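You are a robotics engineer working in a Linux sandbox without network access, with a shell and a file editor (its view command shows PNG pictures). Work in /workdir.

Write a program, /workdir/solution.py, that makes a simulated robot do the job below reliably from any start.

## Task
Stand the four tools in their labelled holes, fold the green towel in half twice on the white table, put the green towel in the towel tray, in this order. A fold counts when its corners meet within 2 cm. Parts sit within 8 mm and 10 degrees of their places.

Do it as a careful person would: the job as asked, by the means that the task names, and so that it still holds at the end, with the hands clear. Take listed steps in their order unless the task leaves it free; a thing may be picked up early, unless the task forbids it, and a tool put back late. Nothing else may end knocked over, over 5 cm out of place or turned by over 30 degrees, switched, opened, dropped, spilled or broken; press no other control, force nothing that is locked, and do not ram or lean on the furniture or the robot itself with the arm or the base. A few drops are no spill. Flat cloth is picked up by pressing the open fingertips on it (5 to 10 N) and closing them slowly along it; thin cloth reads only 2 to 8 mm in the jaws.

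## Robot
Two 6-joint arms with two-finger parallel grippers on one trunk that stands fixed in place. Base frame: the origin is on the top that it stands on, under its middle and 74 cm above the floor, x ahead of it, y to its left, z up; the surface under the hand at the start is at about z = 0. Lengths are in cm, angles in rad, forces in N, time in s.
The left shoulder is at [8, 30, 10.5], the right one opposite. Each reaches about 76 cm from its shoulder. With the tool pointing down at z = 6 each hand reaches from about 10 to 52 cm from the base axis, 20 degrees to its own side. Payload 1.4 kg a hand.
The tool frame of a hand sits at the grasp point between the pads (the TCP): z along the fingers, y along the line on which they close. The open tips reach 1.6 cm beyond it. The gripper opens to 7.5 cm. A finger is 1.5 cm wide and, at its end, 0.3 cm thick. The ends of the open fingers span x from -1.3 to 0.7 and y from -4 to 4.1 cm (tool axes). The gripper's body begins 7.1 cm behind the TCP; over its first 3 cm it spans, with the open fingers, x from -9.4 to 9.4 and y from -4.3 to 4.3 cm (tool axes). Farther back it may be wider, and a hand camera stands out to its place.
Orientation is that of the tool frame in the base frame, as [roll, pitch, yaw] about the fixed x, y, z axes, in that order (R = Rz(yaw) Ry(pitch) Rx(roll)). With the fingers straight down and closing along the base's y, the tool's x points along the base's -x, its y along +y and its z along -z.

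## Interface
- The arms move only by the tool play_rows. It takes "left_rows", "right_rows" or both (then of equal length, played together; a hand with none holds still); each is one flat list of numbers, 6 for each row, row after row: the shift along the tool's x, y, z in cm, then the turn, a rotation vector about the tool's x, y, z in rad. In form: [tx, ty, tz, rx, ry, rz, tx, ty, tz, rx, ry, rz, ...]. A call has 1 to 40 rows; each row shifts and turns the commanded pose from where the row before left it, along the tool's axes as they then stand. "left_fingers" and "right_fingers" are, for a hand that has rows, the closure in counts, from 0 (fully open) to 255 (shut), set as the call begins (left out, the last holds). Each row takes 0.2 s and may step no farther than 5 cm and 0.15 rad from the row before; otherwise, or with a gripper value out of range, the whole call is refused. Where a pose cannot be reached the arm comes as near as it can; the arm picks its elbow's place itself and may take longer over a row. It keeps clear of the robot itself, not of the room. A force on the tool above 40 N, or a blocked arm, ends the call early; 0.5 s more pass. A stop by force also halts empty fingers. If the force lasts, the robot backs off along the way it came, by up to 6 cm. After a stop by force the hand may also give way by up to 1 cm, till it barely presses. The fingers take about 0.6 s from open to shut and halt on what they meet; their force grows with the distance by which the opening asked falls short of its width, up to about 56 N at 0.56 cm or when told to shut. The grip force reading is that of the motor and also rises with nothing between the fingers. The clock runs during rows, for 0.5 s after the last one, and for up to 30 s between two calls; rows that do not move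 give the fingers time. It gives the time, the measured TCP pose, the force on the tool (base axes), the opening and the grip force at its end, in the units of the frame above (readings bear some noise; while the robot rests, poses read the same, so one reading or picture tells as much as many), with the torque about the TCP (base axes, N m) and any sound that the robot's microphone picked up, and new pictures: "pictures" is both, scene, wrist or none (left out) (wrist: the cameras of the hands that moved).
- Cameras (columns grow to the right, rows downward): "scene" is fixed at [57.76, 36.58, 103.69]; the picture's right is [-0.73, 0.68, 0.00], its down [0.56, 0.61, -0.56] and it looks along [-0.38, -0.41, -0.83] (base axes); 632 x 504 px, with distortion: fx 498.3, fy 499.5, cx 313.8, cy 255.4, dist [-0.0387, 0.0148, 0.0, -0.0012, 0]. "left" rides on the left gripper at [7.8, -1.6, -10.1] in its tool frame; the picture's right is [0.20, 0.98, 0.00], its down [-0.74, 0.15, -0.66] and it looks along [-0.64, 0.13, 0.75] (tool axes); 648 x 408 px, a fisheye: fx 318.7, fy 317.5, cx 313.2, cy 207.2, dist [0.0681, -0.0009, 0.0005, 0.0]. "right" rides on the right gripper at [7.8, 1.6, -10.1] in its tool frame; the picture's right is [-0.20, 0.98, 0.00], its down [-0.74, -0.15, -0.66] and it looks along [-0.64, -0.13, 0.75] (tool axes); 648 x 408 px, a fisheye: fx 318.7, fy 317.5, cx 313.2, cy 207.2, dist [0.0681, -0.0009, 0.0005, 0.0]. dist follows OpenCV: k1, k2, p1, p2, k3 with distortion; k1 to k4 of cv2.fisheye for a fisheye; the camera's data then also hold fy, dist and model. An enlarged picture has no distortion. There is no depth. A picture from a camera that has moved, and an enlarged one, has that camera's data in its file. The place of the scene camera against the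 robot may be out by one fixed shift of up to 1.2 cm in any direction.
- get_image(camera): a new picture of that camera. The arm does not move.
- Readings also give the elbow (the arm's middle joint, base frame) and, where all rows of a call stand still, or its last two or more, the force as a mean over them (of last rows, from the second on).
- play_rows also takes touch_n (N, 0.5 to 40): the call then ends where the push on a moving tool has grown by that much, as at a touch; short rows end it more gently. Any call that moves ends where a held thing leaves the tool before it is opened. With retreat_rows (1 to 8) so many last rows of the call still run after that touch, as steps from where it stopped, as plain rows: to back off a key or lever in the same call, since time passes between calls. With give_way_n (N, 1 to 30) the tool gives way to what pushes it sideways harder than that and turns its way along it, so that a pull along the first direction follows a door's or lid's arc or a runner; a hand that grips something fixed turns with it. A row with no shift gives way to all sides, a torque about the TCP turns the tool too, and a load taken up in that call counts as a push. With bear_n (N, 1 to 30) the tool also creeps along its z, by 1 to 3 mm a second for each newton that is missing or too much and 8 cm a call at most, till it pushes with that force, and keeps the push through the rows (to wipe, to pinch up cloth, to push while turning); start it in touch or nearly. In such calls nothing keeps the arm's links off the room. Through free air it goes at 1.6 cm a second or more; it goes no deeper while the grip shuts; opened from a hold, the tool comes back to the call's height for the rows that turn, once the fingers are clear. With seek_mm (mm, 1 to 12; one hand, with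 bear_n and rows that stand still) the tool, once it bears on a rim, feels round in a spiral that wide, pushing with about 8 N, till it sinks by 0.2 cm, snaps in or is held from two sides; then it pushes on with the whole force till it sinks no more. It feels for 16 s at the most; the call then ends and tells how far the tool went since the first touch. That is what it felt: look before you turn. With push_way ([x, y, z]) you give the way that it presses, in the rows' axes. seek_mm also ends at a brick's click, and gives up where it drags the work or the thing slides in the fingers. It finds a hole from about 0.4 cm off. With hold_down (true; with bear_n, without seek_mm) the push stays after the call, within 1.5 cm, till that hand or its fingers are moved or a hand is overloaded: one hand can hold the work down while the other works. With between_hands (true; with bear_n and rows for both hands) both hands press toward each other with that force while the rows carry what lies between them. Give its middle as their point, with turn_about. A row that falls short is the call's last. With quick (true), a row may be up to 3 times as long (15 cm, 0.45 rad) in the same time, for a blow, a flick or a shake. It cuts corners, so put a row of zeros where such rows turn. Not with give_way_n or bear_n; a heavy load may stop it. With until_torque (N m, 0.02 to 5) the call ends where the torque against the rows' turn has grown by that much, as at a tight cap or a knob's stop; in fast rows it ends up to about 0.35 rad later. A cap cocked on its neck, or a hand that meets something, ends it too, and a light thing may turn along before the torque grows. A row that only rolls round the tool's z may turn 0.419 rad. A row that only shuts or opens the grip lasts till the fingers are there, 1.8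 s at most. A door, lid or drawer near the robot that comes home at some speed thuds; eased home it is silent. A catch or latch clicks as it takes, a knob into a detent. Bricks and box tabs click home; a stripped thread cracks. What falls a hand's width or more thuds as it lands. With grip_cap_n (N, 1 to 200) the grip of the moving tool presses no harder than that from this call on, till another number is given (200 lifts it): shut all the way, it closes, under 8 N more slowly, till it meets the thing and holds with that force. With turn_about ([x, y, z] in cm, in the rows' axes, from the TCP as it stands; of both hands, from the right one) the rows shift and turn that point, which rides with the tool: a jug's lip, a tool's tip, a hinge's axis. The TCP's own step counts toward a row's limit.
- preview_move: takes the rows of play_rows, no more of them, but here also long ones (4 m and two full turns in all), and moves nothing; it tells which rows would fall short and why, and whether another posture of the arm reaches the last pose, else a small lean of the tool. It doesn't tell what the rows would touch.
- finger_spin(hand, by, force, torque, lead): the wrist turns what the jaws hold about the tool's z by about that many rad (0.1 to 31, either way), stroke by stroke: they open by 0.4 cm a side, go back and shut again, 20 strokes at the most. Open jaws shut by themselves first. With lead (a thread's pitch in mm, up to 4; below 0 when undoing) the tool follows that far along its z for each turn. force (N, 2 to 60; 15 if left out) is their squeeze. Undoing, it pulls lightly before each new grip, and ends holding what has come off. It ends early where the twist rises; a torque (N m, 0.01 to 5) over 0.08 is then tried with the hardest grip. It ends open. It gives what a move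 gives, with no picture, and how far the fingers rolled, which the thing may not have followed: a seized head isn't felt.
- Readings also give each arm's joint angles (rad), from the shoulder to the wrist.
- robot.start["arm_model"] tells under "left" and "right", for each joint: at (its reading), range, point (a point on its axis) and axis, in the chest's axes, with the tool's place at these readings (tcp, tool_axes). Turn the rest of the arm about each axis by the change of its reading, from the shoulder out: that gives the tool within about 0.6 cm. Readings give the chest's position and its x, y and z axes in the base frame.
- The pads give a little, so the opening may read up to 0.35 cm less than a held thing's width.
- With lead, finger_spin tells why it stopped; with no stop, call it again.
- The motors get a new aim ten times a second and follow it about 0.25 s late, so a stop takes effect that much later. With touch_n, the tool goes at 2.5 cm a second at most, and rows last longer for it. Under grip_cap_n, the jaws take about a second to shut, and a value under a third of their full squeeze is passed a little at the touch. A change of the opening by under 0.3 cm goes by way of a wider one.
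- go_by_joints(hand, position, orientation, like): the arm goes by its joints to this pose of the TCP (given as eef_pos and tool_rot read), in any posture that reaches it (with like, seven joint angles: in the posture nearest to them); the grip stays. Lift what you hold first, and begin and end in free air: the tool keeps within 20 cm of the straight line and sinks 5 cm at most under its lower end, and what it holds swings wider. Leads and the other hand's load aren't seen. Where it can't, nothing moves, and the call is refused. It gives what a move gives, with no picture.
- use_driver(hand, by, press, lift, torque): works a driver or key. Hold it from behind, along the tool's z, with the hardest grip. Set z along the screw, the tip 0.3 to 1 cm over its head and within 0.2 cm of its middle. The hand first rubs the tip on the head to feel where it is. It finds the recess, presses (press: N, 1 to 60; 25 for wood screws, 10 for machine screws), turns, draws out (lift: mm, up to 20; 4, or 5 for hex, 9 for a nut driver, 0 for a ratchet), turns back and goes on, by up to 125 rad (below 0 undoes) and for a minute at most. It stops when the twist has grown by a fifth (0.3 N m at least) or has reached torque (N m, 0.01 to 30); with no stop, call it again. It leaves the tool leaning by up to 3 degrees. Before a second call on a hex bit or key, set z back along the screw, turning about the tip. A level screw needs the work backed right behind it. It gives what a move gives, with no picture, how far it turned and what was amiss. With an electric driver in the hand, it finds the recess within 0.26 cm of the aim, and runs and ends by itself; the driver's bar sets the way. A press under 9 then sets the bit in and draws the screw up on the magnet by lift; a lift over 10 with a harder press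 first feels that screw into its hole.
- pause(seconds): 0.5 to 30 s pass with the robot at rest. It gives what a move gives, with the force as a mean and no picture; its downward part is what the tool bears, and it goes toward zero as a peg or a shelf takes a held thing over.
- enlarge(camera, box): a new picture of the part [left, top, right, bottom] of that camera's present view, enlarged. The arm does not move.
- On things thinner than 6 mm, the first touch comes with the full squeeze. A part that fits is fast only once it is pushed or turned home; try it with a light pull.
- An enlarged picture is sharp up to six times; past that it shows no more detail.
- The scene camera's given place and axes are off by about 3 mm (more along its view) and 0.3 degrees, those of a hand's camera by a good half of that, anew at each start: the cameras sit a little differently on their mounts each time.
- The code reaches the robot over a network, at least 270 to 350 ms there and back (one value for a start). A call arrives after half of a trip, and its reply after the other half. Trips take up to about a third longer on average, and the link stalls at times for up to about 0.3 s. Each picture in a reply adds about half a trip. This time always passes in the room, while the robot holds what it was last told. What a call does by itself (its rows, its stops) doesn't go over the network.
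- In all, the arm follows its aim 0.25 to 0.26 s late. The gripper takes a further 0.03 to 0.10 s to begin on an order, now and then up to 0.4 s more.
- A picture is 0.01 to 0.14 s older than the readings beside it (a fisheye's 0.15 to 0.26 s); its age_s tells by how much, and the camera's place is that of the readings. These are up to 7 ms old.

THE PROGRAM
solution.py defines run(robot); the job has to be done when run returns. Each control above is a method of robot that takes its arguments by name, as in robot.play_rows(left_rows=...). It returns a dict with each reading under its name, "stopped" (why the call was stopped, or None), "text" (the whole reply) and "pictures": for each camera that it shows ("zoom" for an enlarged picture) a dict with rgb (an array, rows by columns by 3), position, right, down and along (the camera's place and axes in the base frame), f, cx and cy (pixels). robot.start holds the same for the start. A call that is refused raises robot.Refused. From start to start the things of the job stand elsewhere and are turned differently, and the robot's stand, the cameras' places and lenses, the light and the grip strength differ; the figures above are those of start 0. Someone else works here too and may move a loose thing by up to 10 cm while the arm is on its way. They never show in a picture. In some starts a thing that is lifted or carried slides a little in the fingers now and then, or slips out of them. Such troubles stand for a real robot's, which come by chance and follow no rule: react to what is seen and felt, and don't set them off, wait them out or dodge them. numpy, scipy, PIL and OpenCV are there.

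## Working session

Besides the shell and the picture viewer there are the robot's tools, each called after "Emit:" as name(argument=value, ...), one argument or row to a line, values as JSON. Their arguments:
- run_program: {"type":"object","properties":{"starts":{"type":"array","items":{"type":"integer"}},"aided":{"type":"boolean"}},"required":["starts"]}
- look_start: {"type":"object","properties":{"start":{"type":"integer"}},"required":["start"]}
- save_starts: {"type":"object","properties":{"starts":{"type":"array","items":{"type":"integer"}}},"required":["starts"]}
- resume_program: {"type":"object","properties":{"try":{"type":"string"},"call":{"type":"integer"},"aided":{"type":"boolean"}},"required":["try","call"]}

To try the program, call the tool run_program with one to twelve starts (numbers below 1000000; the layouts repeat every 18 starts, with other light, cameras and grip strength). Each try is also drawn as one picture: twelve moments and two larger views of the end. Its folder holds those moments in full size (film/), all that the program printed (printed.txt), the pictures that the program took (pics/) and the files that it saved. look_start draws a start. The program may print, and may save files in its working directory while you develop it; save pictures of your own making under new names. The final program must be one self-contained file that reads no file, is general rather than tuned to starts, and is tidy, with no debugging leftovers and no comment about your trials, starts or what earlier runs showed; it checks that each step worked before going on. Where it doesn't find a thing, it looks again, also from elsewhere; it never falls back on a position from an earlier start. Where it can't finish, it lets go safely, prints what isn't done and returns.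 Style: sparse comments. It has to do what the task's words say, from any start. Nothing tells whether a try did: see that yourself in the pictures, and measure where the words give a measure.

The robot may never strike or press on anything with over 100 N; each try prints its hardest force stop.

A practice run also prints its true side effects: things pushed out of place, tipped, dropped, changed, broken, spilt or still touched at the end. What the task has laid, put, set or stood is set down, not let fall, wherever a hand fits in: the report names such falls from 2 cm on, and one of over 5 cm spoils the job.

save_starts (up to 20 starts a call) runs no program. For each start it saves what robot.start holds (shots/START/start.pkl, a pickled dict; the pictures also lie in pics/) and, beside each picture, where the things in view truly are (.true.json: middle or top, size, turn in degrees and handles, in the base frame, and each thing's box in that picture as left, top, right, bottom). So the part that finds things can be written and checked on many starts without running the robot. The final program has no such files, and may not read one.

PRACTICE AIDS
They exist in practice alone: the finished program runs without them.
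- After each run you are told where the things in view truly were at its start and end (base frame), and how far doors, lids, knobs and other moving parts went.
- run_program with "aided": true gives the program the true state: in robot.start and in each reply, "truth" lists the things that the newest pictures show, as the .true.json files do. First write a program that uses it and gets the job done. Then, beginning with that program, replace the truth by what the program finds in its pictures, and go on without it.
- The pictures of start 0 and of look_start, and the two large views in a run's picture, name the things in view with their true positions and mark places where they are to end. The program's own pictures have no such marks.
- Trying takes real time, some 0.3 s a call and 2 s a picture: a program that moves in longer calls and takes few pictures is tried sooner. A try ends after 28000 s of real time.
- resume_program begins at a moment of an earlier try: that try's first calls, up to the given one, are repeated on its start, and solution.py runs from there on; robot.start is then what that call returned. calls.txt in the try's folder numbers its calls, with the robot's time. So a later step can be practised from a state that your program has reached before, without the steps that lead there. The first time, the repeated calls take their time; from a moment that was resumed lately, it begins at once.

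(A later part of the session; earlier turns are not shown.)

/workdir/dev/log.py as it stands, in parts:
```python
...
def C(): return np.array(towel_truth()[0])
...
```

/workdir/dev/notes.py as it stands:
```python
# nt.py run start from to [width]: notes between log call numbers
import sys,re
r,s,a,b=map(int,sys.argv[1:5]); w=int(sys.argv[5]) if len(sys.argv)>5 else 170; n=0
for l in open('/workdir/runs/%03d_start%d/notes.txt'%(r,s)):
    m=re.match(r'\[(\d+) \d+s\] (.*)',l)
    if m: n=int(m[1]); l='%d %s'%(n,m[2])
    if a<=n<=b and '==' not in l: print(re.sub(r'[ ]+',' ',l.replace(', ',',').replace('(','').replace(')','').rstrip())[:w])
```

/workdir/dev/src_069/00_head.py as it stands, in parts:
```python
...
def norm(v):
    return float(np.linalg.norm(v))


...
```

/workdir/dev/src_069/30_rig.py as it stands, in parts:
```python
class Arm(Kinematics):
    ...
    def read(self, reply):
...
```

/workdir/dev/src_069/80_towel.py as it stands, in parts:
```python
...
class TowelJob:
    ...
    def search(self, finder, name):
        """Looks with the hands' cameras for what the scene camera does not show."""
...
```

```bash
cd /workdir && python3 dev/notes.py 69 92 179 400 260; ls runs/069_start92 runs/069_start92/film; cat src/75_clamps.py
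```

```text
179 826 [[27.0,-38.3],94,[46.3,-38.0],93,[45.7,0.9],98,[25.3,1.7],83] [[46.2,-38.2,0.1],[36.1,-37.5,1.2],[34.4,0.5,0.3],[45.6,1.3,0.1]],0.68,1.6
179 end [45.99 1.28 0. ] [ 46.52 -38.2 0. ] [ 46.26 -18.46 0.01] [[46.2,-38.2,0.1],[36.1,-37.5,1.2],[34.4,0.5,0.3],[45.6,1.3,0.1]]
187 lag [[1.17,0.13,0. ],[ 2.18,-0.09, 0. ]]
188 lag [[-0.09, 0.04, 0. ],[-0.01,-0.01, 0. ]]
188 shoved [[43.51,-7.59, 0.42],[-4.3, 2.9, 5.2],0.087,[ 43.5 ,-29.48, 0.29],[-4.8, 0.4, 4.3],0.337] [[51.3,-38.3,0.1],[41.3,-37.2,1.2],[40.7,0.4,0.3],[51.8,1.0,0.0]]
195 end [52.37 1.01 0. ] [ 51.63 -38.24 0. ] [ 52. -18.61 -0.02] [[51.3,-38.3,0.1],[41.3,-37.2,1.2],[40.7,0.4,0.3],[51.8,1.1,0.0]]
199 match [-0.3 -0.4] 0.958
202 felt left 0.301 0.1 [50.87 2.44 0. ]
208 match [0.2 0.4] 0.957
211 felt right 0.11 0.45 [ 51.94 -39.6 -0.19]
215 around [[51.0,-1.6,-0.0],[51.9,-35.6,-0.2]] [[51.3,-38.3,0.1],[41.3,-37.2,1.2],[40.7,0.4,0.3],[51.8,1.1,0.0]]
217 gripped [0.19,0.21] [[-1.31,-2.75, 0.3 ],[0.5 ,3.19,0.11]] 33.306
217 clamped [[51.1,-1.7,-0.2],[52.1,-35.0,0.3]] [[52.3,-36.3,1.4],[42.6,-37.9,1.3],[41.2,0.2,0.3],[52.0,0.0,0.6]]
218 hanging [] [[56.1,-36.1,32.2],[52.9,-39.6,3.9],[52.2,-0.7,1.5],[57.2,-0.7,30.3]]
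219 drawn in [] [[25.2,-36.6,13.9],[42.7,-40.2,1.3],[45.9,-1.5,0.1],[26.6,-0.3,13.2]]
220 1429 [[8.5,-36.5],96,[42.4,-39.8],112,[45.9,-1.8],94,[13.3,7.2],100] [[25.2,-36.6,13.9],[42.7,-40.2,1.3],[45.9,-1.5,0.1],[26.6,-0.3,13.2]],0.72,14.4
220 lower [[46.14,-1.54, 0. ],[ 43.37,-40.32, 0. ]] -2.216 [-0.18 -0.89]
221 hanging [] [[55.4,-36.4,32.7],[55.4,-39.8,4.3],[51.9,-0.9,1.6],[56.4,-0.3,30.6]]
222 drawn in [] [[25.4,-36.6,13.6],[42.8,-40.0,1.3],[46.1,-1.3,0.1],[26.8,-0.2,13.2]]
223 1409 [[9.7,-36.4],96,[42.6,-39.7],110,[46.2,-1.6],93,[13.5,7.4],104] [[25.4,-36.6,13.6],[42.8,-40.0,1.3],[46.1,-1.3,0.1],[26.8,-0.2,13.2]],0.71,14.1
223 lower [[46.3 ,-1.34, 0. ],[ 43.47,-40.3 , 0. ]] -2.217 [-0.16 -0.95]
224 hanging [] [[55.6,-36.5,32.7],[55.9,-40.2,4.4],[52.2,-1.3,1.3],[56.7,-0.5,30.2]]
225 drawn in [] [[25.2,-36.6,13.7],[42.6,-40.2,1.3],[46.0,-1.4,0.1],[26.6,-0.2,12.9]]
226 1411 [[9.1,-36.3],100,[42.4,-40.0],109,[46.1,-1.7],92,[12.9,6.6],109] [[25.2,-36.6,13.7],[42.6,-40.2,1.3],[46.0,-1.4,0.1],[26.6,-0.2,12.9]],0.72,14.2
226 lower [[46.24,-1.49, 0. ],[ 43.25,-40.49, 0. ]] -2.317 [-0.16 -0.84]
229 low [[44.7,-4.1,1.8],[43.5,-37.7,1.5]] [[43.2,-39.2,2.5],[43.5,-40.5,1.4],[45.3,-1.5,0.1],[45.4,-2.5,2.6]]
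232 opened [[44.8,-0.5,6.9],[43.8,-41.1,6.8]] [[43.8,-40.7,1.0],[43.8,-41.0,1.0],[45.3,-1.3,0.1],[45.6,-2.0,0.8]]
233 patting [[44.9,-3.4,1.4],[43.7,-38.6,1.0]] [[43.9,-40.8,0.3],[44.0,-41.1,0.1],[45.4,-1.4,0.1],[45.6,-2.0,0.6]]
234 patted [[44.8,-3.3,6.5],[43.6,-38.6,6.1]] [[43.8,-40.7,0.7],[43.9,-41.0,0.6],[45.3,-1.4,0.1],[45.6,-1.9,0.7]]
238 598 [[29.7,-40.4],91,[43.9,-40.7],101,[45.4,-1.6],98,[30.4,-0.2],80] [[43.8,-40.7,0.7],[43.9,-41.0,0.6],[45.3,-1.4,0.1],[45.6,-1.9,0.7]],0.51,1.5
238 strip? [15.3 40.58 0. ] 0.964 [ 0.1,-0.3,-0.1],[-0.3, 0.5,-0.6],[ 1.8,38.8, 0. ],'max 39.6 39.6'
247 lag [[0.6 ,1.06,0. ],[1.25,0.71,0. ]]
248 lag [[-0.01, 0.38, 0. ],[ 0.36,-0.17, 0. ]]
249 lag [[-0.23,-0.05, 0. ],[-0.03,-0.31, 0. ]]
250 lag [[-0.2 ,-0.05, 0. ],[-0.1 ,-0.28, 0. ]]
250 shoved [[39.97,-5.89, 0.44],[ 1.5,-2.6, 8.3],0.353,[19. ,-5.97, 0.3 ],[-0.7, 0.5, 4.9],0.274] [[8.8,-11.6,0.7],[8.5,-11.8,0.6],[47.5,-13.0,0.1],[47.0,-13.2,0.6]]
257 end [48.17 2.03 0. ] [ 47.93 -13.06 0. ] [48.05 -5.52 -0.02] [[8.2,-11.3,0.7],[7.9,-11.5,0.6],[47.6,-12.8,0.1],[46.9,-13.1,0.7]]
268 lag [[ 1.89,-0.27, 0. ]]
269 lag [[0. ,0.01,0. ]]
269 shoved [[38.2 ,-5.94, 0.36],[-4.9,-1.4, 5.3],0.286] [[12.3,-12.9,0.7],[12.0,-13.0,0.6],[51.5,-13.1,0.0],[51.0,-13.4,0.6]]
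275 end [51.92 1.64 0. ] [ 51.92 -13.52 0. ] [51.92 -5.94 0. ] [[12.3,-12.9,0.7],[12.0,-13.0,0.6],[51.5,-13.1,0.0],[51.0,-13.4,0.6]]
279 match [ 1.4 -1.3] 0.936
282 felt left 0.298 0.1 [50.91 2.14 -0. ]
288 match [-0.3 0. ] 0.961
291 felt right 0.075 0.1 [ 51.77 -15.32 -0.22]
295 around [[51.0,-1.9,0.0],[51.7,-11.4,-0.6]] [[12.3,-12.9,0.7],[12.0,-13.0,0.6],[51.6,-13.1,0.0],[51.1,-13.3,0.6]]
297 gripped [0.23,0.21] [[-0.45,-3.93, 0.3 ],[0.2 ,2.71,0.08]] 8.524
297 clamped [[51.5,-2.3,0.3],[52.1,-10.8,0.2]] [[13.9,-12.4,0.7],[13.6,-12.6,0.6],[51.8,-11.8,1.2],[52.0,-12.3,1.8]]
298 hanging [] [[51.5,-16.0,1.7],[52.6,-15.6,1.0],[53.1,-11.1,40.3],[52.5,-11.6,40.5]]
300 drawn in [] [[45.6,-16.6,0.1],[46.2,-15.9,0.1],[21.8,-11.6,18.4],[21.7,-12.1,19.1]]
301 413 [[17.1,-11.6],93,[45.9,-16.3],95,[47.1,-2.3],92,[21.7,2.2],87] [[45.6,-16.6,0.1],[46.2,-15.9,0.1],[21.8,-11.6,18.4],[21.7,-12.1,19.1]],0.35,19.1
301 lower [[47.25,-1.95, 0. ],[ 46.2 ,-16.75, 0. ]] -3.697 [-0.21 -0.37]
302 hanging [] [[51.0,-16.6,0.9],[51.3,-16.2,0.4],[52.8,-11.1,39.7],[52.2,-11.6,39.9]]
304 drawn in [] [[45.7,-16.5,0.1],[46.3,-15.9,0.2],[22.0,-11.4,18.4],[21.9,-11.9,19.1]]
305 416 [[17.3,-11.4],93,[45.9,-16.5],95,[47.3,-2.2],96,[21.7,2.5],88] [[45.7,-16.5,0.1],[46.3,-15.9,0.2],[22.0,-11.4,18.4],[21.9,-11.9,19.1]],0.36,19.1
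305 lower [[47.59,-1.9 , 0. ],[ 46.3 ,-16.69, 0. ]] -3.828 [-0.22 -0.29]
306 hanging [] [[50.8,-16.2,1.0],[52.3,-15.9,0.5],[52.7,-11.2,39.8],[52.1,-11.7,40.0]]
308 drawn in [] [[46.6,-16.1,0.1],[47.2,-15.5,0.2],[22.3,-11.6,18.1],[22.2,-12.1,18.7]]
309 426 [[17.3,-11.2],93,[46.9,-16.0],95,[47.9,-1.7],95,[21.8,2.5],89] [[46.6,-16.1,0.1],[47.2,-15.5,0.2],[22.3,-11.6,18.1],[22.2,-12.1,18.7]],0.36,18.7
309 lower [[48.22,-1.57, 0. ],[ 47.28,-16.31, 0. ]] -3.301 [-0.21 -0.4 ]
312 low [[47.7,-5.6,1.7],[47.4,-14.1,1.6]] [[46.8,-16.1,0.1],[47.5,-15.6,0.3],[47.0,-15.2,2.6],[47.3,-15.7,3.2]]
315 opened [[48.0,-1.7,6.7],[47.4,-17.7,6.7]] [[47.5,-15.3,0.1],[48.1,-14.6,0.2],[47.6,-15.4,0.2],[47.8,-15.9,0.5]]
316 patting [[47.9,-5.1,1.6],[47.5,-15.1,0.7]] [[47.5,-15.3,0.1],[48.1,-14.6,0.2],[47.6,-15.4,0.2],[47.8,-15.9,0.3]]
317 patted [[47.7,-5.0,6.1],[47.5,-15.2,6.0]] [[47.5,-15.3,0.1],[48.1,-14.6,0.2],[47.6,-15.4,0.2],[47.8,-15.9,0.4]]
321 317 [[27.5,-14.6],99,[47.7,-15.6],100,[47.6,-0.6],101,[28.1,0.3],88] [[47.5,-15.3,0.1],[48.1,-14.6,0.2],[47.6,-15.4,0.2],[47.8,-15.9,0.4]],0.27,2.1
321 pack? [20.91 15.72 0. ] 0.964 rel [[-0.2,-0.0,-0.1],[0.4,0.7,-0.0],[-0.1,-0.1,-0.0],[0.0,-0.6,0.2]] max 1.3 1.3
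321 end [48.59 -0.58 0. ] [ 48.02 -16.34 0. ] [48.3 -8.46 -0.04] [[47.5,-15.3,0.1],[48.1,-14.6,0.2],[47.6,-15.4,0.2],[47.8,-15.9,0.4]]
332 lag [[2.12,0.78,0. ]]
333 lag [[ 0.12,-0.22, 0. ]]
333 shoved [[43.05,-5.71,-0.25],[-5. ,-2. , 4.4],-0.193] [[51.3,-12.6,0.1],[51.9,-11.9,0.1],[51.5,-12.6,0.2],[51.7,-13.1,0.4]]
339 end [52.84 1.94 0. ] [ 51.64 -13.82 0. ] [52.24 -5.94 -0.08] [[51.2,-12.7,0.1],[51.8,-12.0,0.1],[51.4,-12.8,0.2],[51.5,-13.3,0.3]]
343 match [ 0.4 -0.3] 0.921
346 felt left 0.291 0.1 [50.91 3.53 -0.01]
352 match [ 0.1 -0.2] 0.938
355 felt right 0.05 0.1 [ 51.81 -15.76 -0.25]
359 around [[51.0,-0.5,-0.0],[51.7,-11.8,-0.4]] [[51.2,-12.7,0.1],[51.8,-12.1,0.2],[51.4,-12.9,0.2],[51.6,-13.1,0.5]]
361 gripped [0.31,0.39] [[-1.25,-2.78, 0.29],[0.63,2.42,0.05]] 10.567
361 clamped [[51.6,-0.8,0.4],[52.3,-11.4,0.4]] [[51.2,-12.7,-0.2],[51.9,-11.3,0.3],[52.1,-11.9,1.0],[52.7,-12.2,1.5]]
363 tray [31.1 20.9 0. ] -0.07 [31.0,21.3,0.4]
363 hanging [] [[48.2,1.2,8.8],[44.4,-11.2,22.7],[44.2,-11.9,23.3],[44.2,-12.2,24.0]]
365 in [[40.9,25.8,2.7],[40.5,14.8,2.2]] [[35.9,22.6,0.5],[39.6,15.3,3.3],[39.5,14.6,4.0],[39.8,14.2,4.6]]
368 opened [[41.0,28.8,8.4],[40.5,11.6,7.5]] [[35.9,22.6,0.5],[40.4,14.6,0.5],[40.2,13.9,0.5],[40.1,13.2,0.9]]
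369 patting [[41.2,26.5,1.5],[40.7,14.1,1.6]] [[35.9,22.6,0.5],[40.4,14.6,0.5],[40.2,13.8,0.5],[40.1,13.2,0.9]]
370 patted [[41.1,26.6,6.7],[40.5,14.0,6.4]] [[35.9,22.6,0.5],[40.4,14.6,0.5],[40.2,13.8,0.5],[40.1,13.2,0.9]]
374 306 [[21.5,16.8],99,[39.8,13.9],91,[42.5,26.9],124,[22.6,32.4],83] [[35.9,22.6,0.5],[40.4,14.6,0.5],[40.2,13.8,0.5],[40.1,13.2,0.9]],0.26,2.8
374 tray? [11.1 10.92] [20.87 16.32 0. ] 0.899 rel [[-3.2,6.6,-0.1],[1.2,-1.5,-0.1],[1.1,-2.2,-0.1],[1.0,-2.9,0.3]] max 10.3 10.3
END rel [[-3.2,6.6,-0.1],[1.2,-1.5,-0.1],[1.1,-2.2,-0.1],[1.0,-2.9,0.3]] max 10.3 10.3 real time 1493 cpu 38
runs/069_start92:
calls.txt
film
film.png
log.pkl
notes.txt
pics
printed.txt
solution.py

runs/069_start92/film:
00_0s.png
01_35s.png
02_92s.png
03_135s.png
04_200s.png
05_263s.png
06_397s.png
07_545s.png
08_646s.png
09_723s.png
10_870s.png
11_918s.png
FRONT, OVERHANG, GRIP_DEPTH, LOW_PITCH = TABLE_HIGH[0], 2.35, 2.2, 0.45


def sideways(arm, point, slope, pitch, yaw=0.0):
    """The hand reaching in and down from its own side. The pitch turns the held end up about the line between the hands."""
    rot = turn(yaw * UP) @ turn([0, -pitch, 0]) @ turn(arm.side * (slope - np.pi / 2) * AHEAD) @ pointing(0)
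    return Pose(point - rot @ TIP, rot)


def lowest_tip(pose, opening):
    return min(pose.to_world(finger_points(opening, side))[:, 2].min() for side in (1, -1))


class Clamps:
    """Both hands reach in from the sides and hold the corners of the towel's far end flat between their fingers."""

    def __init__(self, hands):
        self.hands, self.rig, self.arms = hands, hands.rig, hands.rig.arms
        self.pitches, self.grips, self.span, self.attitude, self.shut = {}, {}, 0.0, None, False

    def pose(self, arm, point, pitch, yaw=0.0, wanted=0.7):
        """The hand at the slope nearest to the wanted one that it can take."""
        space = Space(arm, self.hands.fixtures, arm.opening)
        for slope in sorted(np.arange(0.7, 1.5, 0.04), key=lambda slope: abs(slope - wanted)):
            pose = sideways(arm, point, slope, pitch, yaw)
            if arm.margin(pose) > 0.1 and space.room(pose.raised((1.5 if point[0] > FRONT else 0.5) - self.hands.levels[arm])) > 0:
                return pose
        raise Failed(f"out of the {arm.name} hand's reach")

    def go(self, points, step=1.0):
        self.rig.move({arm: [self.pose(arm, point, self.pitches[arm])] for arm, point in points.items()}, step=step)
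        self.hands.check_hold()

    def feel(self, arm, way):
        self.hands.stay([arm], rest=8, bear_n=3.5, push_way=(way @ arm.pose.rot).tolist())

    def come_beside(self, arm, shape, corner):
        """Feels for the table's top and its edge, and gives the place for the fingertips at the corner."""
        beside = at([FRONT + 2.4, corner.to_world([-1.8, 1, 0])[1]], 0)
        pitch = self.pitches[arm] = next((pitch for pitch in np.arange(0, LOW_PITCH, 0.05)
                                          if arm.margin(sideways(arm, beside + 3 * UP, 0.7, pitch)) > 0.12), LOW_PITCH)
        above = self.pose(arm, corner.to_world([0, OVERHANG + 3, 5.8]), pitch, wanted=1.0)
        self.rig.travel(Space(arm, self.hands.around(arm)), above, jaws=6.0)
        self.rig.go(arm, above.raised(1.4 - lowest_tip(above, arm.opening)))
        self.feel(arm, -UP)
        level = lowest_tip(arm.pose, arm.opening)
        self.hands.levels[arm] = np.clip(level, -1.2, 1.2)
        beside += [0, self.hands.offset(arm, shape, corner.to_world([1, 3, 0]))[1], self.hands.levels[arm] - 0.3]
        self.rig.go(arm, above.raised(0.5), self.pose(arm, beside + 4 * UP, pitch + 0.1))
        self.go({arm: beside})
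        self.feel(arm, -AHEAD)
        beside[0] = tip_of(arm)[0] + 0.3
        note("felt", arm.name, level, pitch, beside)
        self.rig.settle({arm: self.pose(arm, beside, pitch)}, 0.15, 2)
        return beside - [0, arm.side * (GRIP_DEPTH + 1.8), 0]

    def grip(self, shape, corners):
        spots = {arm: self.come_beside(arm, shape, corners[arm]) for arm in self.arms}
        self.go(spots)
        self.go(spots)
        dev_look(self.hands, corners, "around")  #DEV
        self.hands.stay(self.arms, jaws=0, grip_cap_n=7, rest=6)
        self.hands.stay(self.arms, jaws=0, grip_cap_n=200)
        self.hands.holding, self.attitude, self.shut = set(self.arms), (LOW_PITCH, 0), True
        self.grips = {arm: at(tip_of(arm) - corners[arm].pos, self.hands.levels[arm]) for arm in self.arms}
        self.span = (tip_of(self.rig.left) - tip_of(self.rig.right))[1]
        note("gripped", [arm.opening for arm in corners], list(self.grips.values()), self.span)
        dev_look(self.hands, corners, "clamped")  #DEV
        self.hands.check_hold()

    def abreast(self, middle, yaw):
        return {arm: middle + arm.side * self.span / 2 * heading(yaw + np.pi / 2) + self.hands.levels[arm] * UP
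                for arm in self.arms}

    def middle(self):
        return np.mean([tip_of(arm) - self.hands.levels[arm] * UP for arm in self.arms], 0)

    def carry(self, *stations):
        """Each station gives the point between the hands, their pitch and their yaw."""
        stations = [np.hstack(station) for station in [(self.middle(), *self.attitude), *stations]]
        steps = np.vstack([np.linspace(a, b, int(norm(b - a) / 2.5) + 2)[1:] for a, b in zip(stations, stations[1:])])
        reply = self.rig.move({arm: [self.pose(arm, self.abreast(step[:3], step[4])[arm], *step[3:]) for step in steps]
                               for arm in self.arms}, step=1.5, rest=2)
        self.attitude = min(steps, key=lambda step: norm(step[:3] - self.middle()))[3:]
        self.hands.check_hold()
        if reply["stopped"]:
            raise Failed(reply["stopped"].split(";")[0])

    def draw_in(self, length, y):
        """Lets the cloth hang before the table and draws it in over the edge, until its free end lies on the table."""
        self.carry(([FRONT + 14 - 0.23 * length, y, min(length + 3, 39.3)], 1.5, 0))
        dev_look(self.hands, [], "hanging")  #DEV
        self.carry(([FRONT + 5, y, length - 10], 1.4, 0), ([FRONT - 10, y, 0.45 * length], 1.1, 0),
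                   ([FRONT - 14.5 - 0.36 * length, y, 0.43 * length], LOW_PITCH, 0))
        dev_look(self.hands, [], "drawn in")  #DEV

    def over(self, corners, back, height):
        points = {arm: corners[arm].pos + self.grips[arm] + [-back, 0, height] for arm in self.arms}
        excess = (points[self.rig.left] - points[self.rig.right])[1] - self.span
        return {arm: point - [0, arm.side * excess / 2, 0] for arm, point in points.items()}

    def lay_on(self, corners):
        """Brings the held corners forward onto these."""
        self.carry((np.mean(list(self.over(corners, 7, 6.5).values()), 0), LOW_PITCH, 0))
        self.go(self.over(corners, 1.2, 2))
        self.shift_to(self.over(corners, 0.2, 1.4))
        dev_look(self.hands, self.arms, "low")  #DEV
        self.leave_flat(0)

    def shift_to(self, points):
        """The last small step. It leaves the hands' distance alone, which would only strain the taut cloth."""
        steps = {arm: point - tip_of(arm) for arm, point in points.items()}
        sideward = np.mean(list(steps.values()), 0)[1]
        self.rig.move({arm: [arm.pose.moved([step[0], sideward, step[2]])] for arm, step in steps.items()}, step=0.5)

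    def release(self):
        self.hands.holding, self.shut = set(), False
        self.hands.stay(self.arms, jaws=1.4, rest=1)
        self.rig.move({arm: [arm.pose.moved([0, arm.side * aside, up]) for aside, up in ((1, 0.7), (3, 2))]
                       for arm in self.arms}, step=0.8)
        self.rig.lift(self.arms, 4, jaws=4.0, step=0.8)
        dev_look(self.hands, self.arms, "opened")  #DEV

    def leave_flat(self, floor):
        """Lets go and pats down the corners, which the fingers have bent up."""
        yaw = self.attitude[1]
        spots = {arm: at(tip_of(arm), self.hands.levels[arm] + floor) for arm in self.arms}
        self.release()
        self.rig.move({arm: [self.pose(arm, spot + aside * arm.side * heading(yaw + np.pi / 2) + up * UP, LOW_PITCH, yaw, 0.95)
                             for aside, up in ((1, 5.5), (-1, 4), (0.8, 1.8), (0.9, 0))] for arm, spot in spots.items()},
                      step=1.0, jaws=0.4, rest=3)
        dev_look(self.hands, self.arms, "patting")  #DEV
        self.rig.lift(self.arms, 6, step=1.0)
        dev_look(self.hands, self.arms, "patted")  #DEV

    def let_go(self):
        """Draws whatever is still held onto the table and releases it."""
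        if self.shut:
            self.hands.holding = set()
            with suppress(Failed):
                self.carry(([36, min(self.middle()[1], -6), max(self.middle()[2] / 2, 8)], 0.8, 0),
                           ([30, min(self.middle()[1], -6), 3], LOW_PITCH, 0))
            self.release()
```

```bash
cd /workdir && grep -h "tray?" runs/069_*/notes.txt | cut -c1-220; ls runs/069_start92/pics | tail -30; grep -h -A0 "gripped" runs/06[89]_*/notes.txt | wc -l; cat dev/lm.py; cat dev/e26.py
```

```text
[382 877s] tray? [10.98  8.15] [20.16 15.13  0.  ] 0.984 rel [[0.4, 0.1, -0.0], [-0.2, -0.1, 0.5], [-0.2, -0.0, -0.3], [0.1, 0.1, -0.1]] max 0.6 0.8
[373 849s] tray? [10.12  7.8 ] [20.02 15.44  0.  ] 0.971 rel [[0.1, 0.2, -0.2], [0.1, 0.6, -0.1], [-0.1, -0.2, -0.1], [-0.0, -0.4, 0.4]] max 1.0 1.1
[451 1062s] tray? [12.12  9.23] [19.91 15.85  0.  ] 0.952 rel [[0.3, 0.6, 0.1], [0.0, -0.1, 0.5], [-0.3, -0.5, -0.3], [0.0, -0.2, -0.3]] max 1.3 1.3
[388 886s] tray? [10.94  8.43] [20.35 15.25  0.  ] 0.974 rel [[0.1, -0.0, -0.5], [0.2, -0.0, -0.4], [0.2, 0.6, 0.3], [-0.4, -0.5, 0.6]] max 1.3 1.3
[392 891s] tray? [12.09  8.23] [20.14 15.71  0.  ] 0.972 rel [[0.2, -0.4, -0.0], [-0.3, -0.8, 0.3], [0.1, 0.6, -0.2], [0.1, 0.5, -0.0]] max 1.5 1.5
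[416 938s] tray? [11.58  8.22] [20.38 15.07  0.  ] 0.979 rel [[0.1, 0.1, -0.5], [0.5, 0.4, -0.4], [-0.2, -0.2, 0.2], [-0.2, -0.2, 0.6]] max 1.0 1.4
[374 915s] tray? [11.1  10.92] [20.87 16.32  0.  ] 0.899 rel [[-3.2, 6.6, -0.1], [1.2, -1.5, -0.1], [1.1, -2.2, -0.1], [1.0, -2.9, 0.3]] max 10.3 10.3
[359 856s] tray? [11.16  8.88] [19.92 16.04  0.  ] 0.974 rel [[0.0, -0.4, -0.4], [0.0, -0.3, -0.3], [0.0, 0.6, 0.2], [-0.1, 0.2, 0.5]] max 1.0 1.2
[367 862s] tray? [11.56  9.17] [19.75 15.5   0.  ] 0.976 rel [[0.3, -0.1, -0.3], [0.0, 0.3, -0.1], [-0.1, -0.0, -0.0], [-0.2, -0.1, 0.5]] max 0.5 0.9
319_zoom.json
319_zoom.png
323_left.json
323_left.png
332_right.json
332_right.png
346_zoom.json
346_zoom.png
351_zoom.json
351_zoom.png
355_zoom.json
355_zoom.png
367_scene.json
367_scene.png
368_zoom.json
368_zoom.png
385_scene.json
385_scene.png
386_zoom.json
386_zoom.png
390_left.json
390_left.png
399_right.json
399_right.png
411_scene.json
411_scene.png
421_scene.json
421_scene.png
422_zoom.json
422_zoom.png
515
# lm.py run start cols size n1 n2 ... : montage of logged pictures (log call numbers), cropped round the green; n:cam picks the camera
import sys,cv2,numpy as np,pickle
def pics(run,start):
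    out={}
    with open('/workdir/runs/%03d_start%d/log.pkl'%(run,start),'rb') as f:
        while True:
            try: e=pickle.load(f)
            except Exception: break
            if e[3]['pictures']: out[e[0]]=list(e[3]['pictures'].values())[0]['rgb']
    return out
cols,size=int(sys.argv[1]),int(sys.argv[2]); ims=[]; full=False
for a in sys.argv[3:]:
    if a=='full': full=True; continue
    if a=='crop': full=False; continue
    if '_' in a: run,start=map(int,a.split('_')); P=pics(run,start); continue
    n=max(k for k in P if k<=int(a))
    im=cv2.imdecode(P[n],1)[:,:,::-1].copy(); h=cv2.cvtColor(im,cv2.COLOR_BGR2HSV)
    m=cv2.morphologyEx(((h[...,0]>38)&(h[...,0]<70)&(h[...,1]>80)&(h[...,2]>25)).astype(np.uint8),cv2.MORPH_OPEN,np.ones((9,9)))
    if m.any():
        k,lab,st,_=cv2.connectedComponentsWithStats(cv2.dilate(m,np.ones((15,15)))); m=(lab==1+np.argmax(st[1:,4])).astype(np.uint8)
    x,y,w,hh=cv2.boundingRect(m) if m.any() and not full else (20,20,im.shape[1]-40,im.shape[0]-40)
    W=max(w+40,int((hh+40)*4/3)); s=size/W
    o=cv2.warpAffine(cv2.GaussianBlur(im,(0,0),0.45/s) if s<0.8 else im,np.float32([[s,0,size/2-s*(x+w/2)],[0,s,size*3/8-s*(y+hh/2)]]),(size,size*3//4),flags=cv2.INTER_CUBIC)
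    cv2.putText(o,'%d:%d'%(start,n),(4,14),0,0.45,(0,0,255),1); ims.append(o)
while len(ims)%cols: ims.append(np.zeros_like(ims[0]))
cv2.imwrite('/workdir/v/m.png',np.vstack([np.hstack(ims[i:i+cols]) for i in range(0,len(ims),cols)]))
MAX_HUNTS = 6; MAX_REAL = 1800; VERBOSE = False
```

```bash
cd /workdir && cat src/60_cloth.py src/55_tray.py src/90_run.py
```

```text
TOWEL_SHORT, TOWEL_LONG = 28.0, 38.5
TOWEL_DIAGONAL, TOWEL_AREA = np.hypot(TOWEL_SHORT, TOWEL_LONG), TOWEL_SHORT * TOWEL_LONG
TABLE = Map(TABLE_LOW, TABLE_HIGH + [7, 0], 0.2)


def green_in(view):
    return (grown(colour_mask(view, "green"), 3) & colour_mask(view, "green", 0.8)).astype(np.float32)


class Corner:
    def __init__(self, pos, inward, angle):
        self.pos, self.inward, self.angle = pos, inward, angle

    def inset(self, distance):
        return self.pos + distance * self.inward


class Edge:
    """The straight line between two corners of the outline, from the left one to the right one."""

    def __init__(self, shape, ends):
        self.right, self.left = sorted(ends, key=lambda corner: corner.pos[1])
        self.middle, self.length = (self.left.pos + self.right.pos) / 2, norm(self.right.pos - self.left.pos)
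        self.along = unit(self.right.pos - self.left.pos)
        self.inward = np.cross(UP, self.along) * np.sign(np.cross(UP, self.along) @ (self.left.inward + self.right.inward))
        depths = shape.depth(np.linspace(self.left.pos, self.right.pos, 40))
        self.free, self.follows_cloth = depths < 1.6, depths.min() > -2.5
        self.square = [corner for corner, side in ((self.left, 1), (self.right, -1)) if abs(corner.angle - 1.6) < 0.35
                       and corner.inward @ unit(side * self.along + self.inward) > np.cos(0.25)]
        self.clean = len(self.square) == 2 and abs(depths - 1).max() < 1.9 and abs(self.length - TOWEL_LONG) < 1.6


class Shape:
    """The towel's outline on the table."""

    def __init__(self, view, mask):
        self.view, self.mask = view, mask
        inside, outside = (np.maximum(ndimage.distance_transform_edt(part) - 0.5, 0) for part in (mask, ~mask))
        self.depths = ndimage.gaussian_filter((inside - outside) * TABLE.cell, 0.8)
        self.area = mask.sum() * TABLE.cell ** 2
        self.middle = at(TABLE.xy[mask].mean(0), 0)
        rim = ndimage.gaussian_filter1d(TABLE.low + outline(mask)[:, ::-1] * TABLE.cell, 1.0, axis=0, mode="wrap")
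        run = np.r_[0, np.cumsum(np.linalg.norm(np.diff(rim, axis=0), axis=1))]
        steps = np.arange(0, run[-1], 0.2)
        self.rim = np.c_[np.interp(steps, run, rim[:, 0]), np.interp(steps, run, rim[:, 1]), 0 * steps]

    def corners(self, widest=2.4):
        """The outline's outward bends, each with the angle between its sides."""
        before, after = (unit(np.roll(self.rim, steps, 0) - self.rim) for steps in (18, -18))
        angles = np.arccos(np.clip((before * after).sum(1), -1, 1))
        sharpest = np.flatnonzero((angles == ndimage.minimum_filter1d(angles, 25, mode="wrap")) & (angles < widest))
        found = [Corner(self.rim[i], unit(before[i] + after[i]), angles[i]) for i in sharpest]
        return [corner for corner in found if self.depth(corner.inset(0.7)) > 0]

    def depth(self, points):
        """How far inside the outline the points are."""
        cells = TABLE.cells(points)
        return ndimage.map_coordinates(self.depths, cells.reshape(-1, 2).T, order=1, mode="nearest").reshape(cells.shape[:-1])

    def edges(self):
        return [Edge(self, ends) for ends in combinations(self.corners(), 2)]

    def side(self, start, way, steps):
        """A point and the outward direction of the straight side that is met on the way out from beside start."""
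        leftward = np.cross(UP, way)
        tracks = (start + steps[:, None] * leftward)[:, None] + np.arange(0, 45, 0.05)[:, None] * way
        slope, distance = siegelslopes(0.05 * np.argmin(self.depth(tracks) > 0, 1), steps)
        return start + distance * way, unit(way - slope * leftward)

    def end(self, inside, way, hand):
        """The frame at the left (hand 1) or right (-1) corner of the end toward way; x runs along the end, y into the cloth."""
        point, way = self.side(inside, way, np.linspace(-5, 5, 15))
        beside, across = self.side(point - 1.5 * way, hand * np.cross(UP, way), hand * np.linspace(0, 6, 15))
        point, way = self.side(beside - 2 * way, way, -hand * np.linspace(1.5, 12, 15))
        corner = np.linalg.lstsq([way, across], [point @ way, beside @ across], rcond=None)[0]
        return Pose(corner, np.c_[-hand * np.cross(UP, way), -way, UP])

    def seam(self, edge):
        """How plainly a dark line follows the edge where it crosses the cloth."""
        band = np.linspace(edge.left.pos, edge.right.pos, 300)[:, None] + np.linspace(-2, 2, 61)[:, None] * edge.inward
        shade = np.log(sample(self.view.rgb[..., 1].astype(np.float32), self.view.project(band)) + 8)
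        groove = ndimage.gaussian_filter(shade, (4, 4)) - ndimage.gaussian_filter(shade, (4, 1))
        inside = self.depth(band) > 1.0
        return float((groove * inside).max(1)[inside[:, 30]].mean()) if inside[:, 30].any() else 0.0

    def offset_in(self, view, point, level, slack=4.0):
        """How far off the outline around the point appears in a hand's picture, or None if it looks different."""
        near = Map(point - 5 - slack, point + 5 + slack, 0.1)
        margin = int(slack / near.cell)
        known = near.picture(view, level, (~view.blind).astype(np.float32))
        seen = (2 * near.picture(view, level, green_in(view)) - 1) * known
        expected = 2 * sample(self.mask.astype(np.float32), TABLE.cells(near.xy)[..., ::-1]) - 1
        weight = np.exp(-((near.xy - point[:2]) ** 2).sum(-1) / 18).astype(np.float32)
        inner = np.s_[margin:-margin, margin:-margin]
        match = cv2.matchTemplate(seen, (expected * weight)[inner], cv2.TM_CCORR)
        match /= cv2.matchTemplate(known, weight[inner], cv2.TM_CCORR) + 1
        shifts = (np.moveaxis(np.indices(match.shape), 0, -1) - margin) * near.cell
        best = np.unravel_index(np.argmax(match - 0.003 * (shifts ** 2).sum(-1)), match.shape)
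        note("match", shifts[best], match[best])
        return at(shifts[best], 0) if match[best] > 0.68 and abs(shifts[best]).max() < slack - 0.15 else None


class Oblong:
    """The rectangle around an outline, with its axes nearest to those of the base."""

    def __init__(self, shape):
        middle, _, degrees = cv2.minAreaRect(shape.rim[:, :2].astype(np.float32))
        self.shape, self.pose = shape, Pose(at(middle, 0), turn(UP * wrap(np.radians(degrees), np.pi / 2)))
        self.ahead, self.leftward, _ = self.pose.rot.T
        self.size = np.ptp(self.pose.to_local(shape.rim), axis=0)
        self.fill = shape.area / self.size[:2].prod()


def lowest_ray(view, plumb):
    """The ray to the lowest point of the towel that hangs from plumb, scaled to reach out one cm on the level."""
    rays = np.vstack([np.empty((0, 3))] + [view.rays(pixels_of(blob)) for blob in blobs(green_in(view) > 0.5, 80)])
    rays /= np.linalg.norm(rays[:, :2], axis=1, keepdims=True)
    points = view.pos + rays * norm((plumb - view.pos)[:2])
    rays = rays[(np.linalg.norm((points - plumb)[:, :2], axis=1) < 15) & (points[:, 2] > 6)]
    if not len(rays):
        raise Failed("the lifted towel is not to be seen")
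    return rays[rays[:, 2] < rays[:, 2].min() + 0.006].mean(0)


def find_towel(view):
    """The largest patch of green on the table, continued where an arm hides what lies between two patches."""
    found = blobs(closed(TABLE.picture(view, 0.2, green_in(view)) > 0.5, 1), 30 / TABLE.cell ** 2)
    if not found:
        return None
    green, hidden = np.any(found, 0), TABLE.picture(view, 0.2, view.blind.astype(np.float32)) > 0.5
    between = cv2.fillConvexPoly(np.zeros(green.shape, np.uint8), cv2.convexHull(outline(green).astype(np.int32)), 1) > 0
    return Shape(view, ndimage.binary_fill_holes(blobs(green | hidden & between)[0]))


# Tray frame: on the table under its middle, x along its length.
TRAY_HALF, TRAY_HEIGHT, TRAY_FLOOR = vec(13.0, 10.7), 2.5, 0.4
QUADRANTS = np.array([[1, 1, 0], [-1, 1, 0], [-1, -1, 0], [1, -1, 0]])


def tray_walls(tray):
    corners = tray.to_world(QUADRANTS * at(TRAY_HALF - 0.8, 0) + TRAY_HEIGHT / 2 * UP)
    return [rod(a, b, TRAY_HEIGHT / 2) for a, b in zip(corners, np.roll(corners, 1, 0))]


def tray_contrast(view, shade, middles, yaw, gap):
    """How much darker it is inside the tray's outline than outside, for each place of its middle."""
    corners = (QUADRANTS * at(TRAY_HALF, 0)) @ turn(UP * yaw).T
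    sides = []
    for a, b in zip(corners, np.roll(corners, 1, 0)):
        edge, outward = middles[:, None] + np.linspace(a, b, 14)[2:-2], unit(a + b)
        edge[..., 2] = TRAY_HEIGHT * ((view.pos - edge) @ outward < 0)
        steps = sample(shade, view.project(edge + gap * outward)) - sample(shade, view.project(edge - gap * outward))
        sides.append(np.nan_to_num(np.tanh(steps / 0.8) * view.shows(view.project(edge), 8)).mean(1))
    return np.mean(sides, 0)


def find_tray(view):
    shade = np.log(cv2.GaussianBlur(view.rgb.mean(2).astype(np.float32), (0, 0), 0.7) + 6)
    shade[view.blind | grown(colour_mask(view, "green"), 2)] = np.nan
    middles, yaws = Map(TABLE_LOW + 9, TABLE_HIGH - 6, 1.2).points(), np.arange(0, np.pi, 0.08)
    for gap in (1.0, 0.5, 0.3):
        scores = np.array([tray_contrast(view, shade, middles, yaw, gap) for yaw in yaws])
        turned, placed = np.unravel_index(np.argmax(scores), scores.shape)
        middle, yaw = middles[placed], yaws[turned]
        middles, yaws = Map(middle - gap, middle + gap, gap / 5).points(), yaw + gap * np.linspace(-0.08, 0.08, 9)
    return Pose(middle, turn(UP * wrap(yaw, np.pi))) if scores.max() > 0.38 else None



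def get_ready(rig):
    rig.lift(rig.arms, 6)
    for arm in rig.arms:
        rig.stand_aside(arm, [arm.base + [x, y, 0] for x in (-3, 3) for y in (-9, -6, 6, 9)])
    rig.calibrate_scene()


def run(robot):
    rig = Rig(robot)
    tools, towel = ToolJob(rig), TowelJob(rig)
    try:
        get_ready(rig)
        tools.run()
        note("TOOLS DONE", tools.undone(), [truth_of(tool) for tool in TOOLS])
        if not tools.undone():
            towel.run(tools.obstacles())
    except (Failed, robot.Refused) as problem:
        print("Giving up:", problem)
    for remark in tools.undone() + towel.undone():
        print("Not done:", remark)
```

```bash
cd /workdir && python3 dev/lm.py 3 600 69_92 339 363 374 69_91 405 69_93 348 69_87 451
```

```text
(no output)
```

View /workdir/v/m.png

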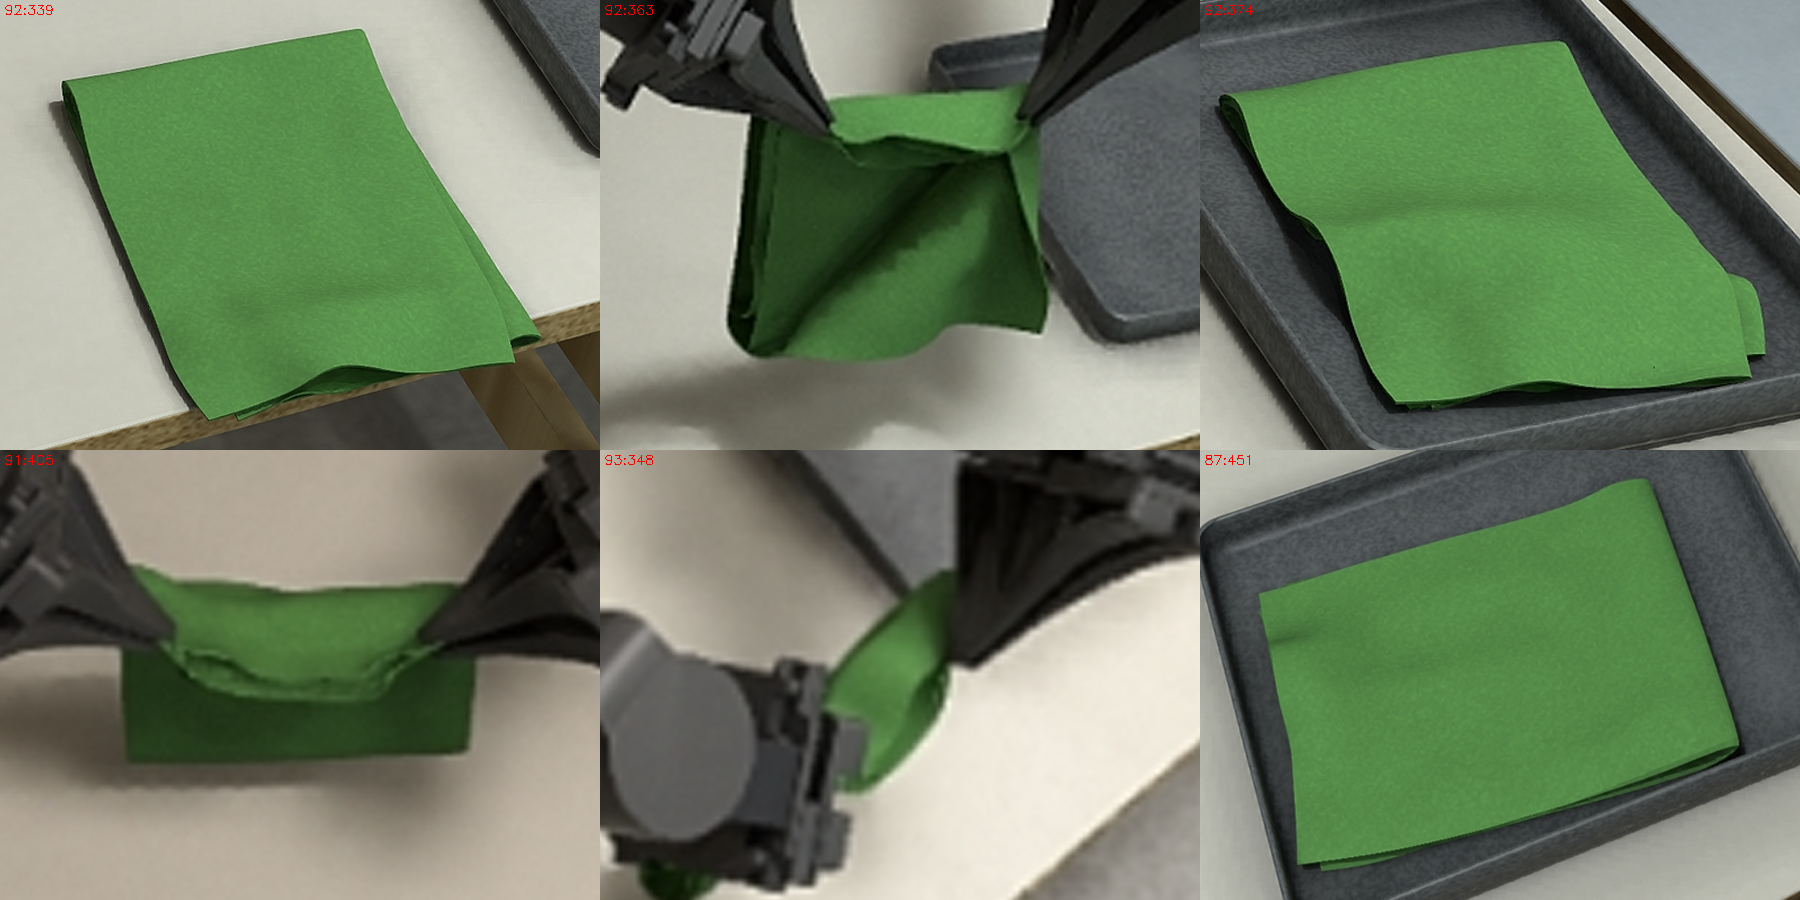

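```bash
cd /workdir && cat > dev/c6.py <<'EOF'
# margins of the right clamp on each layer
import glob,re,sys,ast,numpy as np
rows=[]
for d in sorted(glob.glob('runs/%s_start*'%sys.argv[1])):
    try: L=open(d+'/notes.txt').read().split('\n')
    except: continue
    end=None
    for i,l in enumerate(L):
        if '] end ' in l: end=l
        if '] around ' in l:
            m=re.search(r'around (\[\[.*?\]\]) (\[\[.*\]\])',l)
            if not m: continue
            tips=np.array(ast.literal_eval(m.group(1))); C=np.array(ast.literal_eval(m.group(2)))
            near=[k for k in range(4) if np.linalg.norm(C[k,:2]-tips[1,:2])<5]
            g=next((x for x in L[i:i+4] if 'gripped' in x),None)
            h=next((x for x in L[i:i+8] if 'hanging' in x),None)
            cl=next((x for x in L[i:i+8] if 'clamped' in x),None)
            if not g or not h: continue
            H=np.array(ast.literal_eval(re.search(r'(\[\[.*\]\])',h).group(1)))
            op=re.search(r'gripped \[(.*?)\]',g).group(1)
            e=np.array(re.findall(r'-?\d+\.\d*',end.split('] end ')[1])[:6],float)
            print(d[5:].replace('_start','_'),len(near),'meas %.1f %.1f'%(e[0]-50,e[3]-50),'over',np.round(C[near,0]-50,1),'dep',np.round(tips[1,1]-C[near,1],1),'z',np.round(C[near,2].min(),1),'tipx %.1f'%(tips[1,0]-50),op,'MISS' if (H[near,2]<15).any() else '')
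EOF
python3 dev/c6.py '06[4-9]' | awk '$2==4' | sed 's/  */ /g'
```

```text
066_39 4 meas 2.6 2.2 over [1. 1.1 2.5 1.6] dep [2.7 2.9 3.5 2.2] z -0.4 tipx 1.1 0.32, 0.5 Traceback (most recent call last):
  File "/workdir/dev/c6.py", line 14, in <module>
    near=[k for k in range(4) if np.linalg.norm(C[k,:2]-tips[1,:2])<5]
                                                        ~~~~^^^^^^
IndexError: index 1 is out of bounds for axis 0 with size 1
```

```bash
cd /workdir && sed -i 's/            near=\[k/            if len(tips)<2: continue\n            near=[k/' dev/c6.py && python3 dev/c6.py '06[4-9]' | awk '$2==4' | sed 's/  */ /g'; python3 dev/c6.py '06[89]' | awk '$2==2' | sed 's/  */ /g'; python3 dev/c6.py '06[4-9]' | grep MISS
```

```text
066_39 4 meas 2.6 2.2 over [1. 1.1 2.5 1.6] dep [2.7 2.9 3.5 2.2] z -0.4 tipx 1.1 0.32, 0.5 
068_76 4 meas 1.6 1.5 over [1.1 1.3 1. 1.4] dep [1.9 2. 2.5 2.1] z 0.1 tipx 1.4 0.39, 0.32 
068_79 4 meas 1.5 2.2 over [0.7 1. 1.9 1.8] dep [2.5 2.3 1. 1.5] z 0.1 tipx 1.6 0.29, 0.33 
068_80 4 meas 1.6 1.5 over [1.1 1.5 1.1 1.2] dep [2.5 2.5 2.8 2.8] z 0.1 tipx 1.3 0.25, 0.38 
069_100 4 meas 2.4 2.2 over [2. 1.8 2.1 2.3] dep [2.4 2. 2.4 2.2] z -0.5 tipx 1.8 0.38, 0.38 
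069_84 4 meas 1.9 2.0 over [2. 1.7 1.3 1.6] dep [2.3 2.3 2.5 2.6] z 0.1 tipx 1.3 0.45, 0.4 
069_86 4 meas 2.0 1.6 over [1.5 1.8 1.4 1.5] dep [2.3 2. 2.4 2.4] z 0.0 tipx 1.5 0.29, 0.45 
069_87 4 meas 3.0 2.3 over [2.4 2.3 1.6 1.8] dep [1.1 1.6 2.6 2.4] z -0.4 tipx 1.3 0.38, 0.37 
069_88 4 meas 1.7 1.9 over [1.6 1.8 2.1 2. ] dep [2.3 2.2 0.9 1.8] z -0.1 tipx 1.3 0.57, 0.55 
069_89 4 meas 2.6 2.4 over [2.3 2. 1.8 1.8] dep [2.2 2.5 1.6 1.4] z -1.0 tipx 1.1 0.37, 0.37 
069_91 4 meas 2.8 1.9 over [1.7 2. 1.2 1.5] dep [2.7 2.2 3. 2.9] z -0.1 tipx 1.3 0.35, 0.36 
069_92 4 meas 2.8 1.6 over [1.2 1.8 1.4 1.6] dep [0.9 0.3 1.1 1.3] z 0.1 tipx 1.7 0.31, 0.39 MISS
069_93 4 meas 1.7 1.7 over [1.4 1.7 1.7 1.9] dep [2.4 2.4 1.3 1.7] z 0.1 tipx 0.9 0.31, 0.35 
069_99 4 meas 2.4 2.3 over [1.7 1.7 2.1 2. ] dep [2.3 1.9 2. 2.4] z -0.7 tipx 1.6 0.44, 0.39 
068_72 2 meas 1.1 3.0 over [3.2 2.9] dep [2.2 1.9] z -1.1 tipx 1.3 0.22, 0.25 
068_76 2 meas 1.6 2.2 over [1.8 1.9] dep [2.5 2.5] z -0.7 tipx 1.3 0.27, 0.26 
068_79 2 meas 1.8 1.4 over [1.3 0.7] dep [2. 2.6] z 0.1 tipx 1.7 0.27, 0.25 
068_80 2 meas 1.7 2.0 over [1.7 2. ] dep [2.1 2.7] z 0.0 tipx 1.0 0.23, 0.23 
068_82 2 meas 2.0 1.0 over [0.8 0.3] dep [2.1 2. ] z 0.1 tipx 1.7 0.22, 0.2 
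069_100 2 meas 1.9 2.0 over [1.9 2. ] dep [2.4 2.4] z -0.8 tipx 1.6 0.23, 0.3 
069_84 2 meas 2.0 1.6 over [1.5 1.1] dep [2.5 2.3] z 0.0 tipx 1.1 0.23, 0.27 
069_86 2 meas 1.9 2.1 over [1.8 1.7] dep [2.6 2.5] z -0.1 tipx 1.5 0.21, 0.28 
069_87 2 meas 1.8 1.6 over [1.9 1. ] dep [2.3 2.5] z -0.9 tipx 1.4 0.25, 0.26 
069_88 2 meas 1.9 2.0 over [1.9 1.2] dep [1.4 2.2] z 0.3 tipx 1.4 0.32, 0.24 
069_89 2 meas 2.1 2.3 over [2.4 2. ] dep [2.7 2.5] z -1.1 tipx 1.0 0.28, 0.27 
069_91 2 meas 2.0 2.4 over [1.8 2.2] dep [2.6 2.4] z -0.9 tipx 1.4 0.27, 0.23 
069_92 2 meas 1.9 1.9 over [1.6 1.1] dep [1.7 1.9] z 0.0 tipx 1.7 0.23, 0.21 
069_93 2 meas 1.8 1.7 over [1.4 1.4] dep [2.3 2.7] z 0.0 tipx 1.0 0.2, 0.23 
069_99 2 meas 1.7 2.0 over [1.7 1.4] dep [1.3 2.2] z 0.0 tipx 1.8 0.26, 0.23 
069_92 4 meas 2.8 1.6 over [1.2 1.8 1.4 1.6] dep [0.9 0.3 1.1 1.3] z 0.1 tipx 1.7 0.31, 0.39 MISS
```

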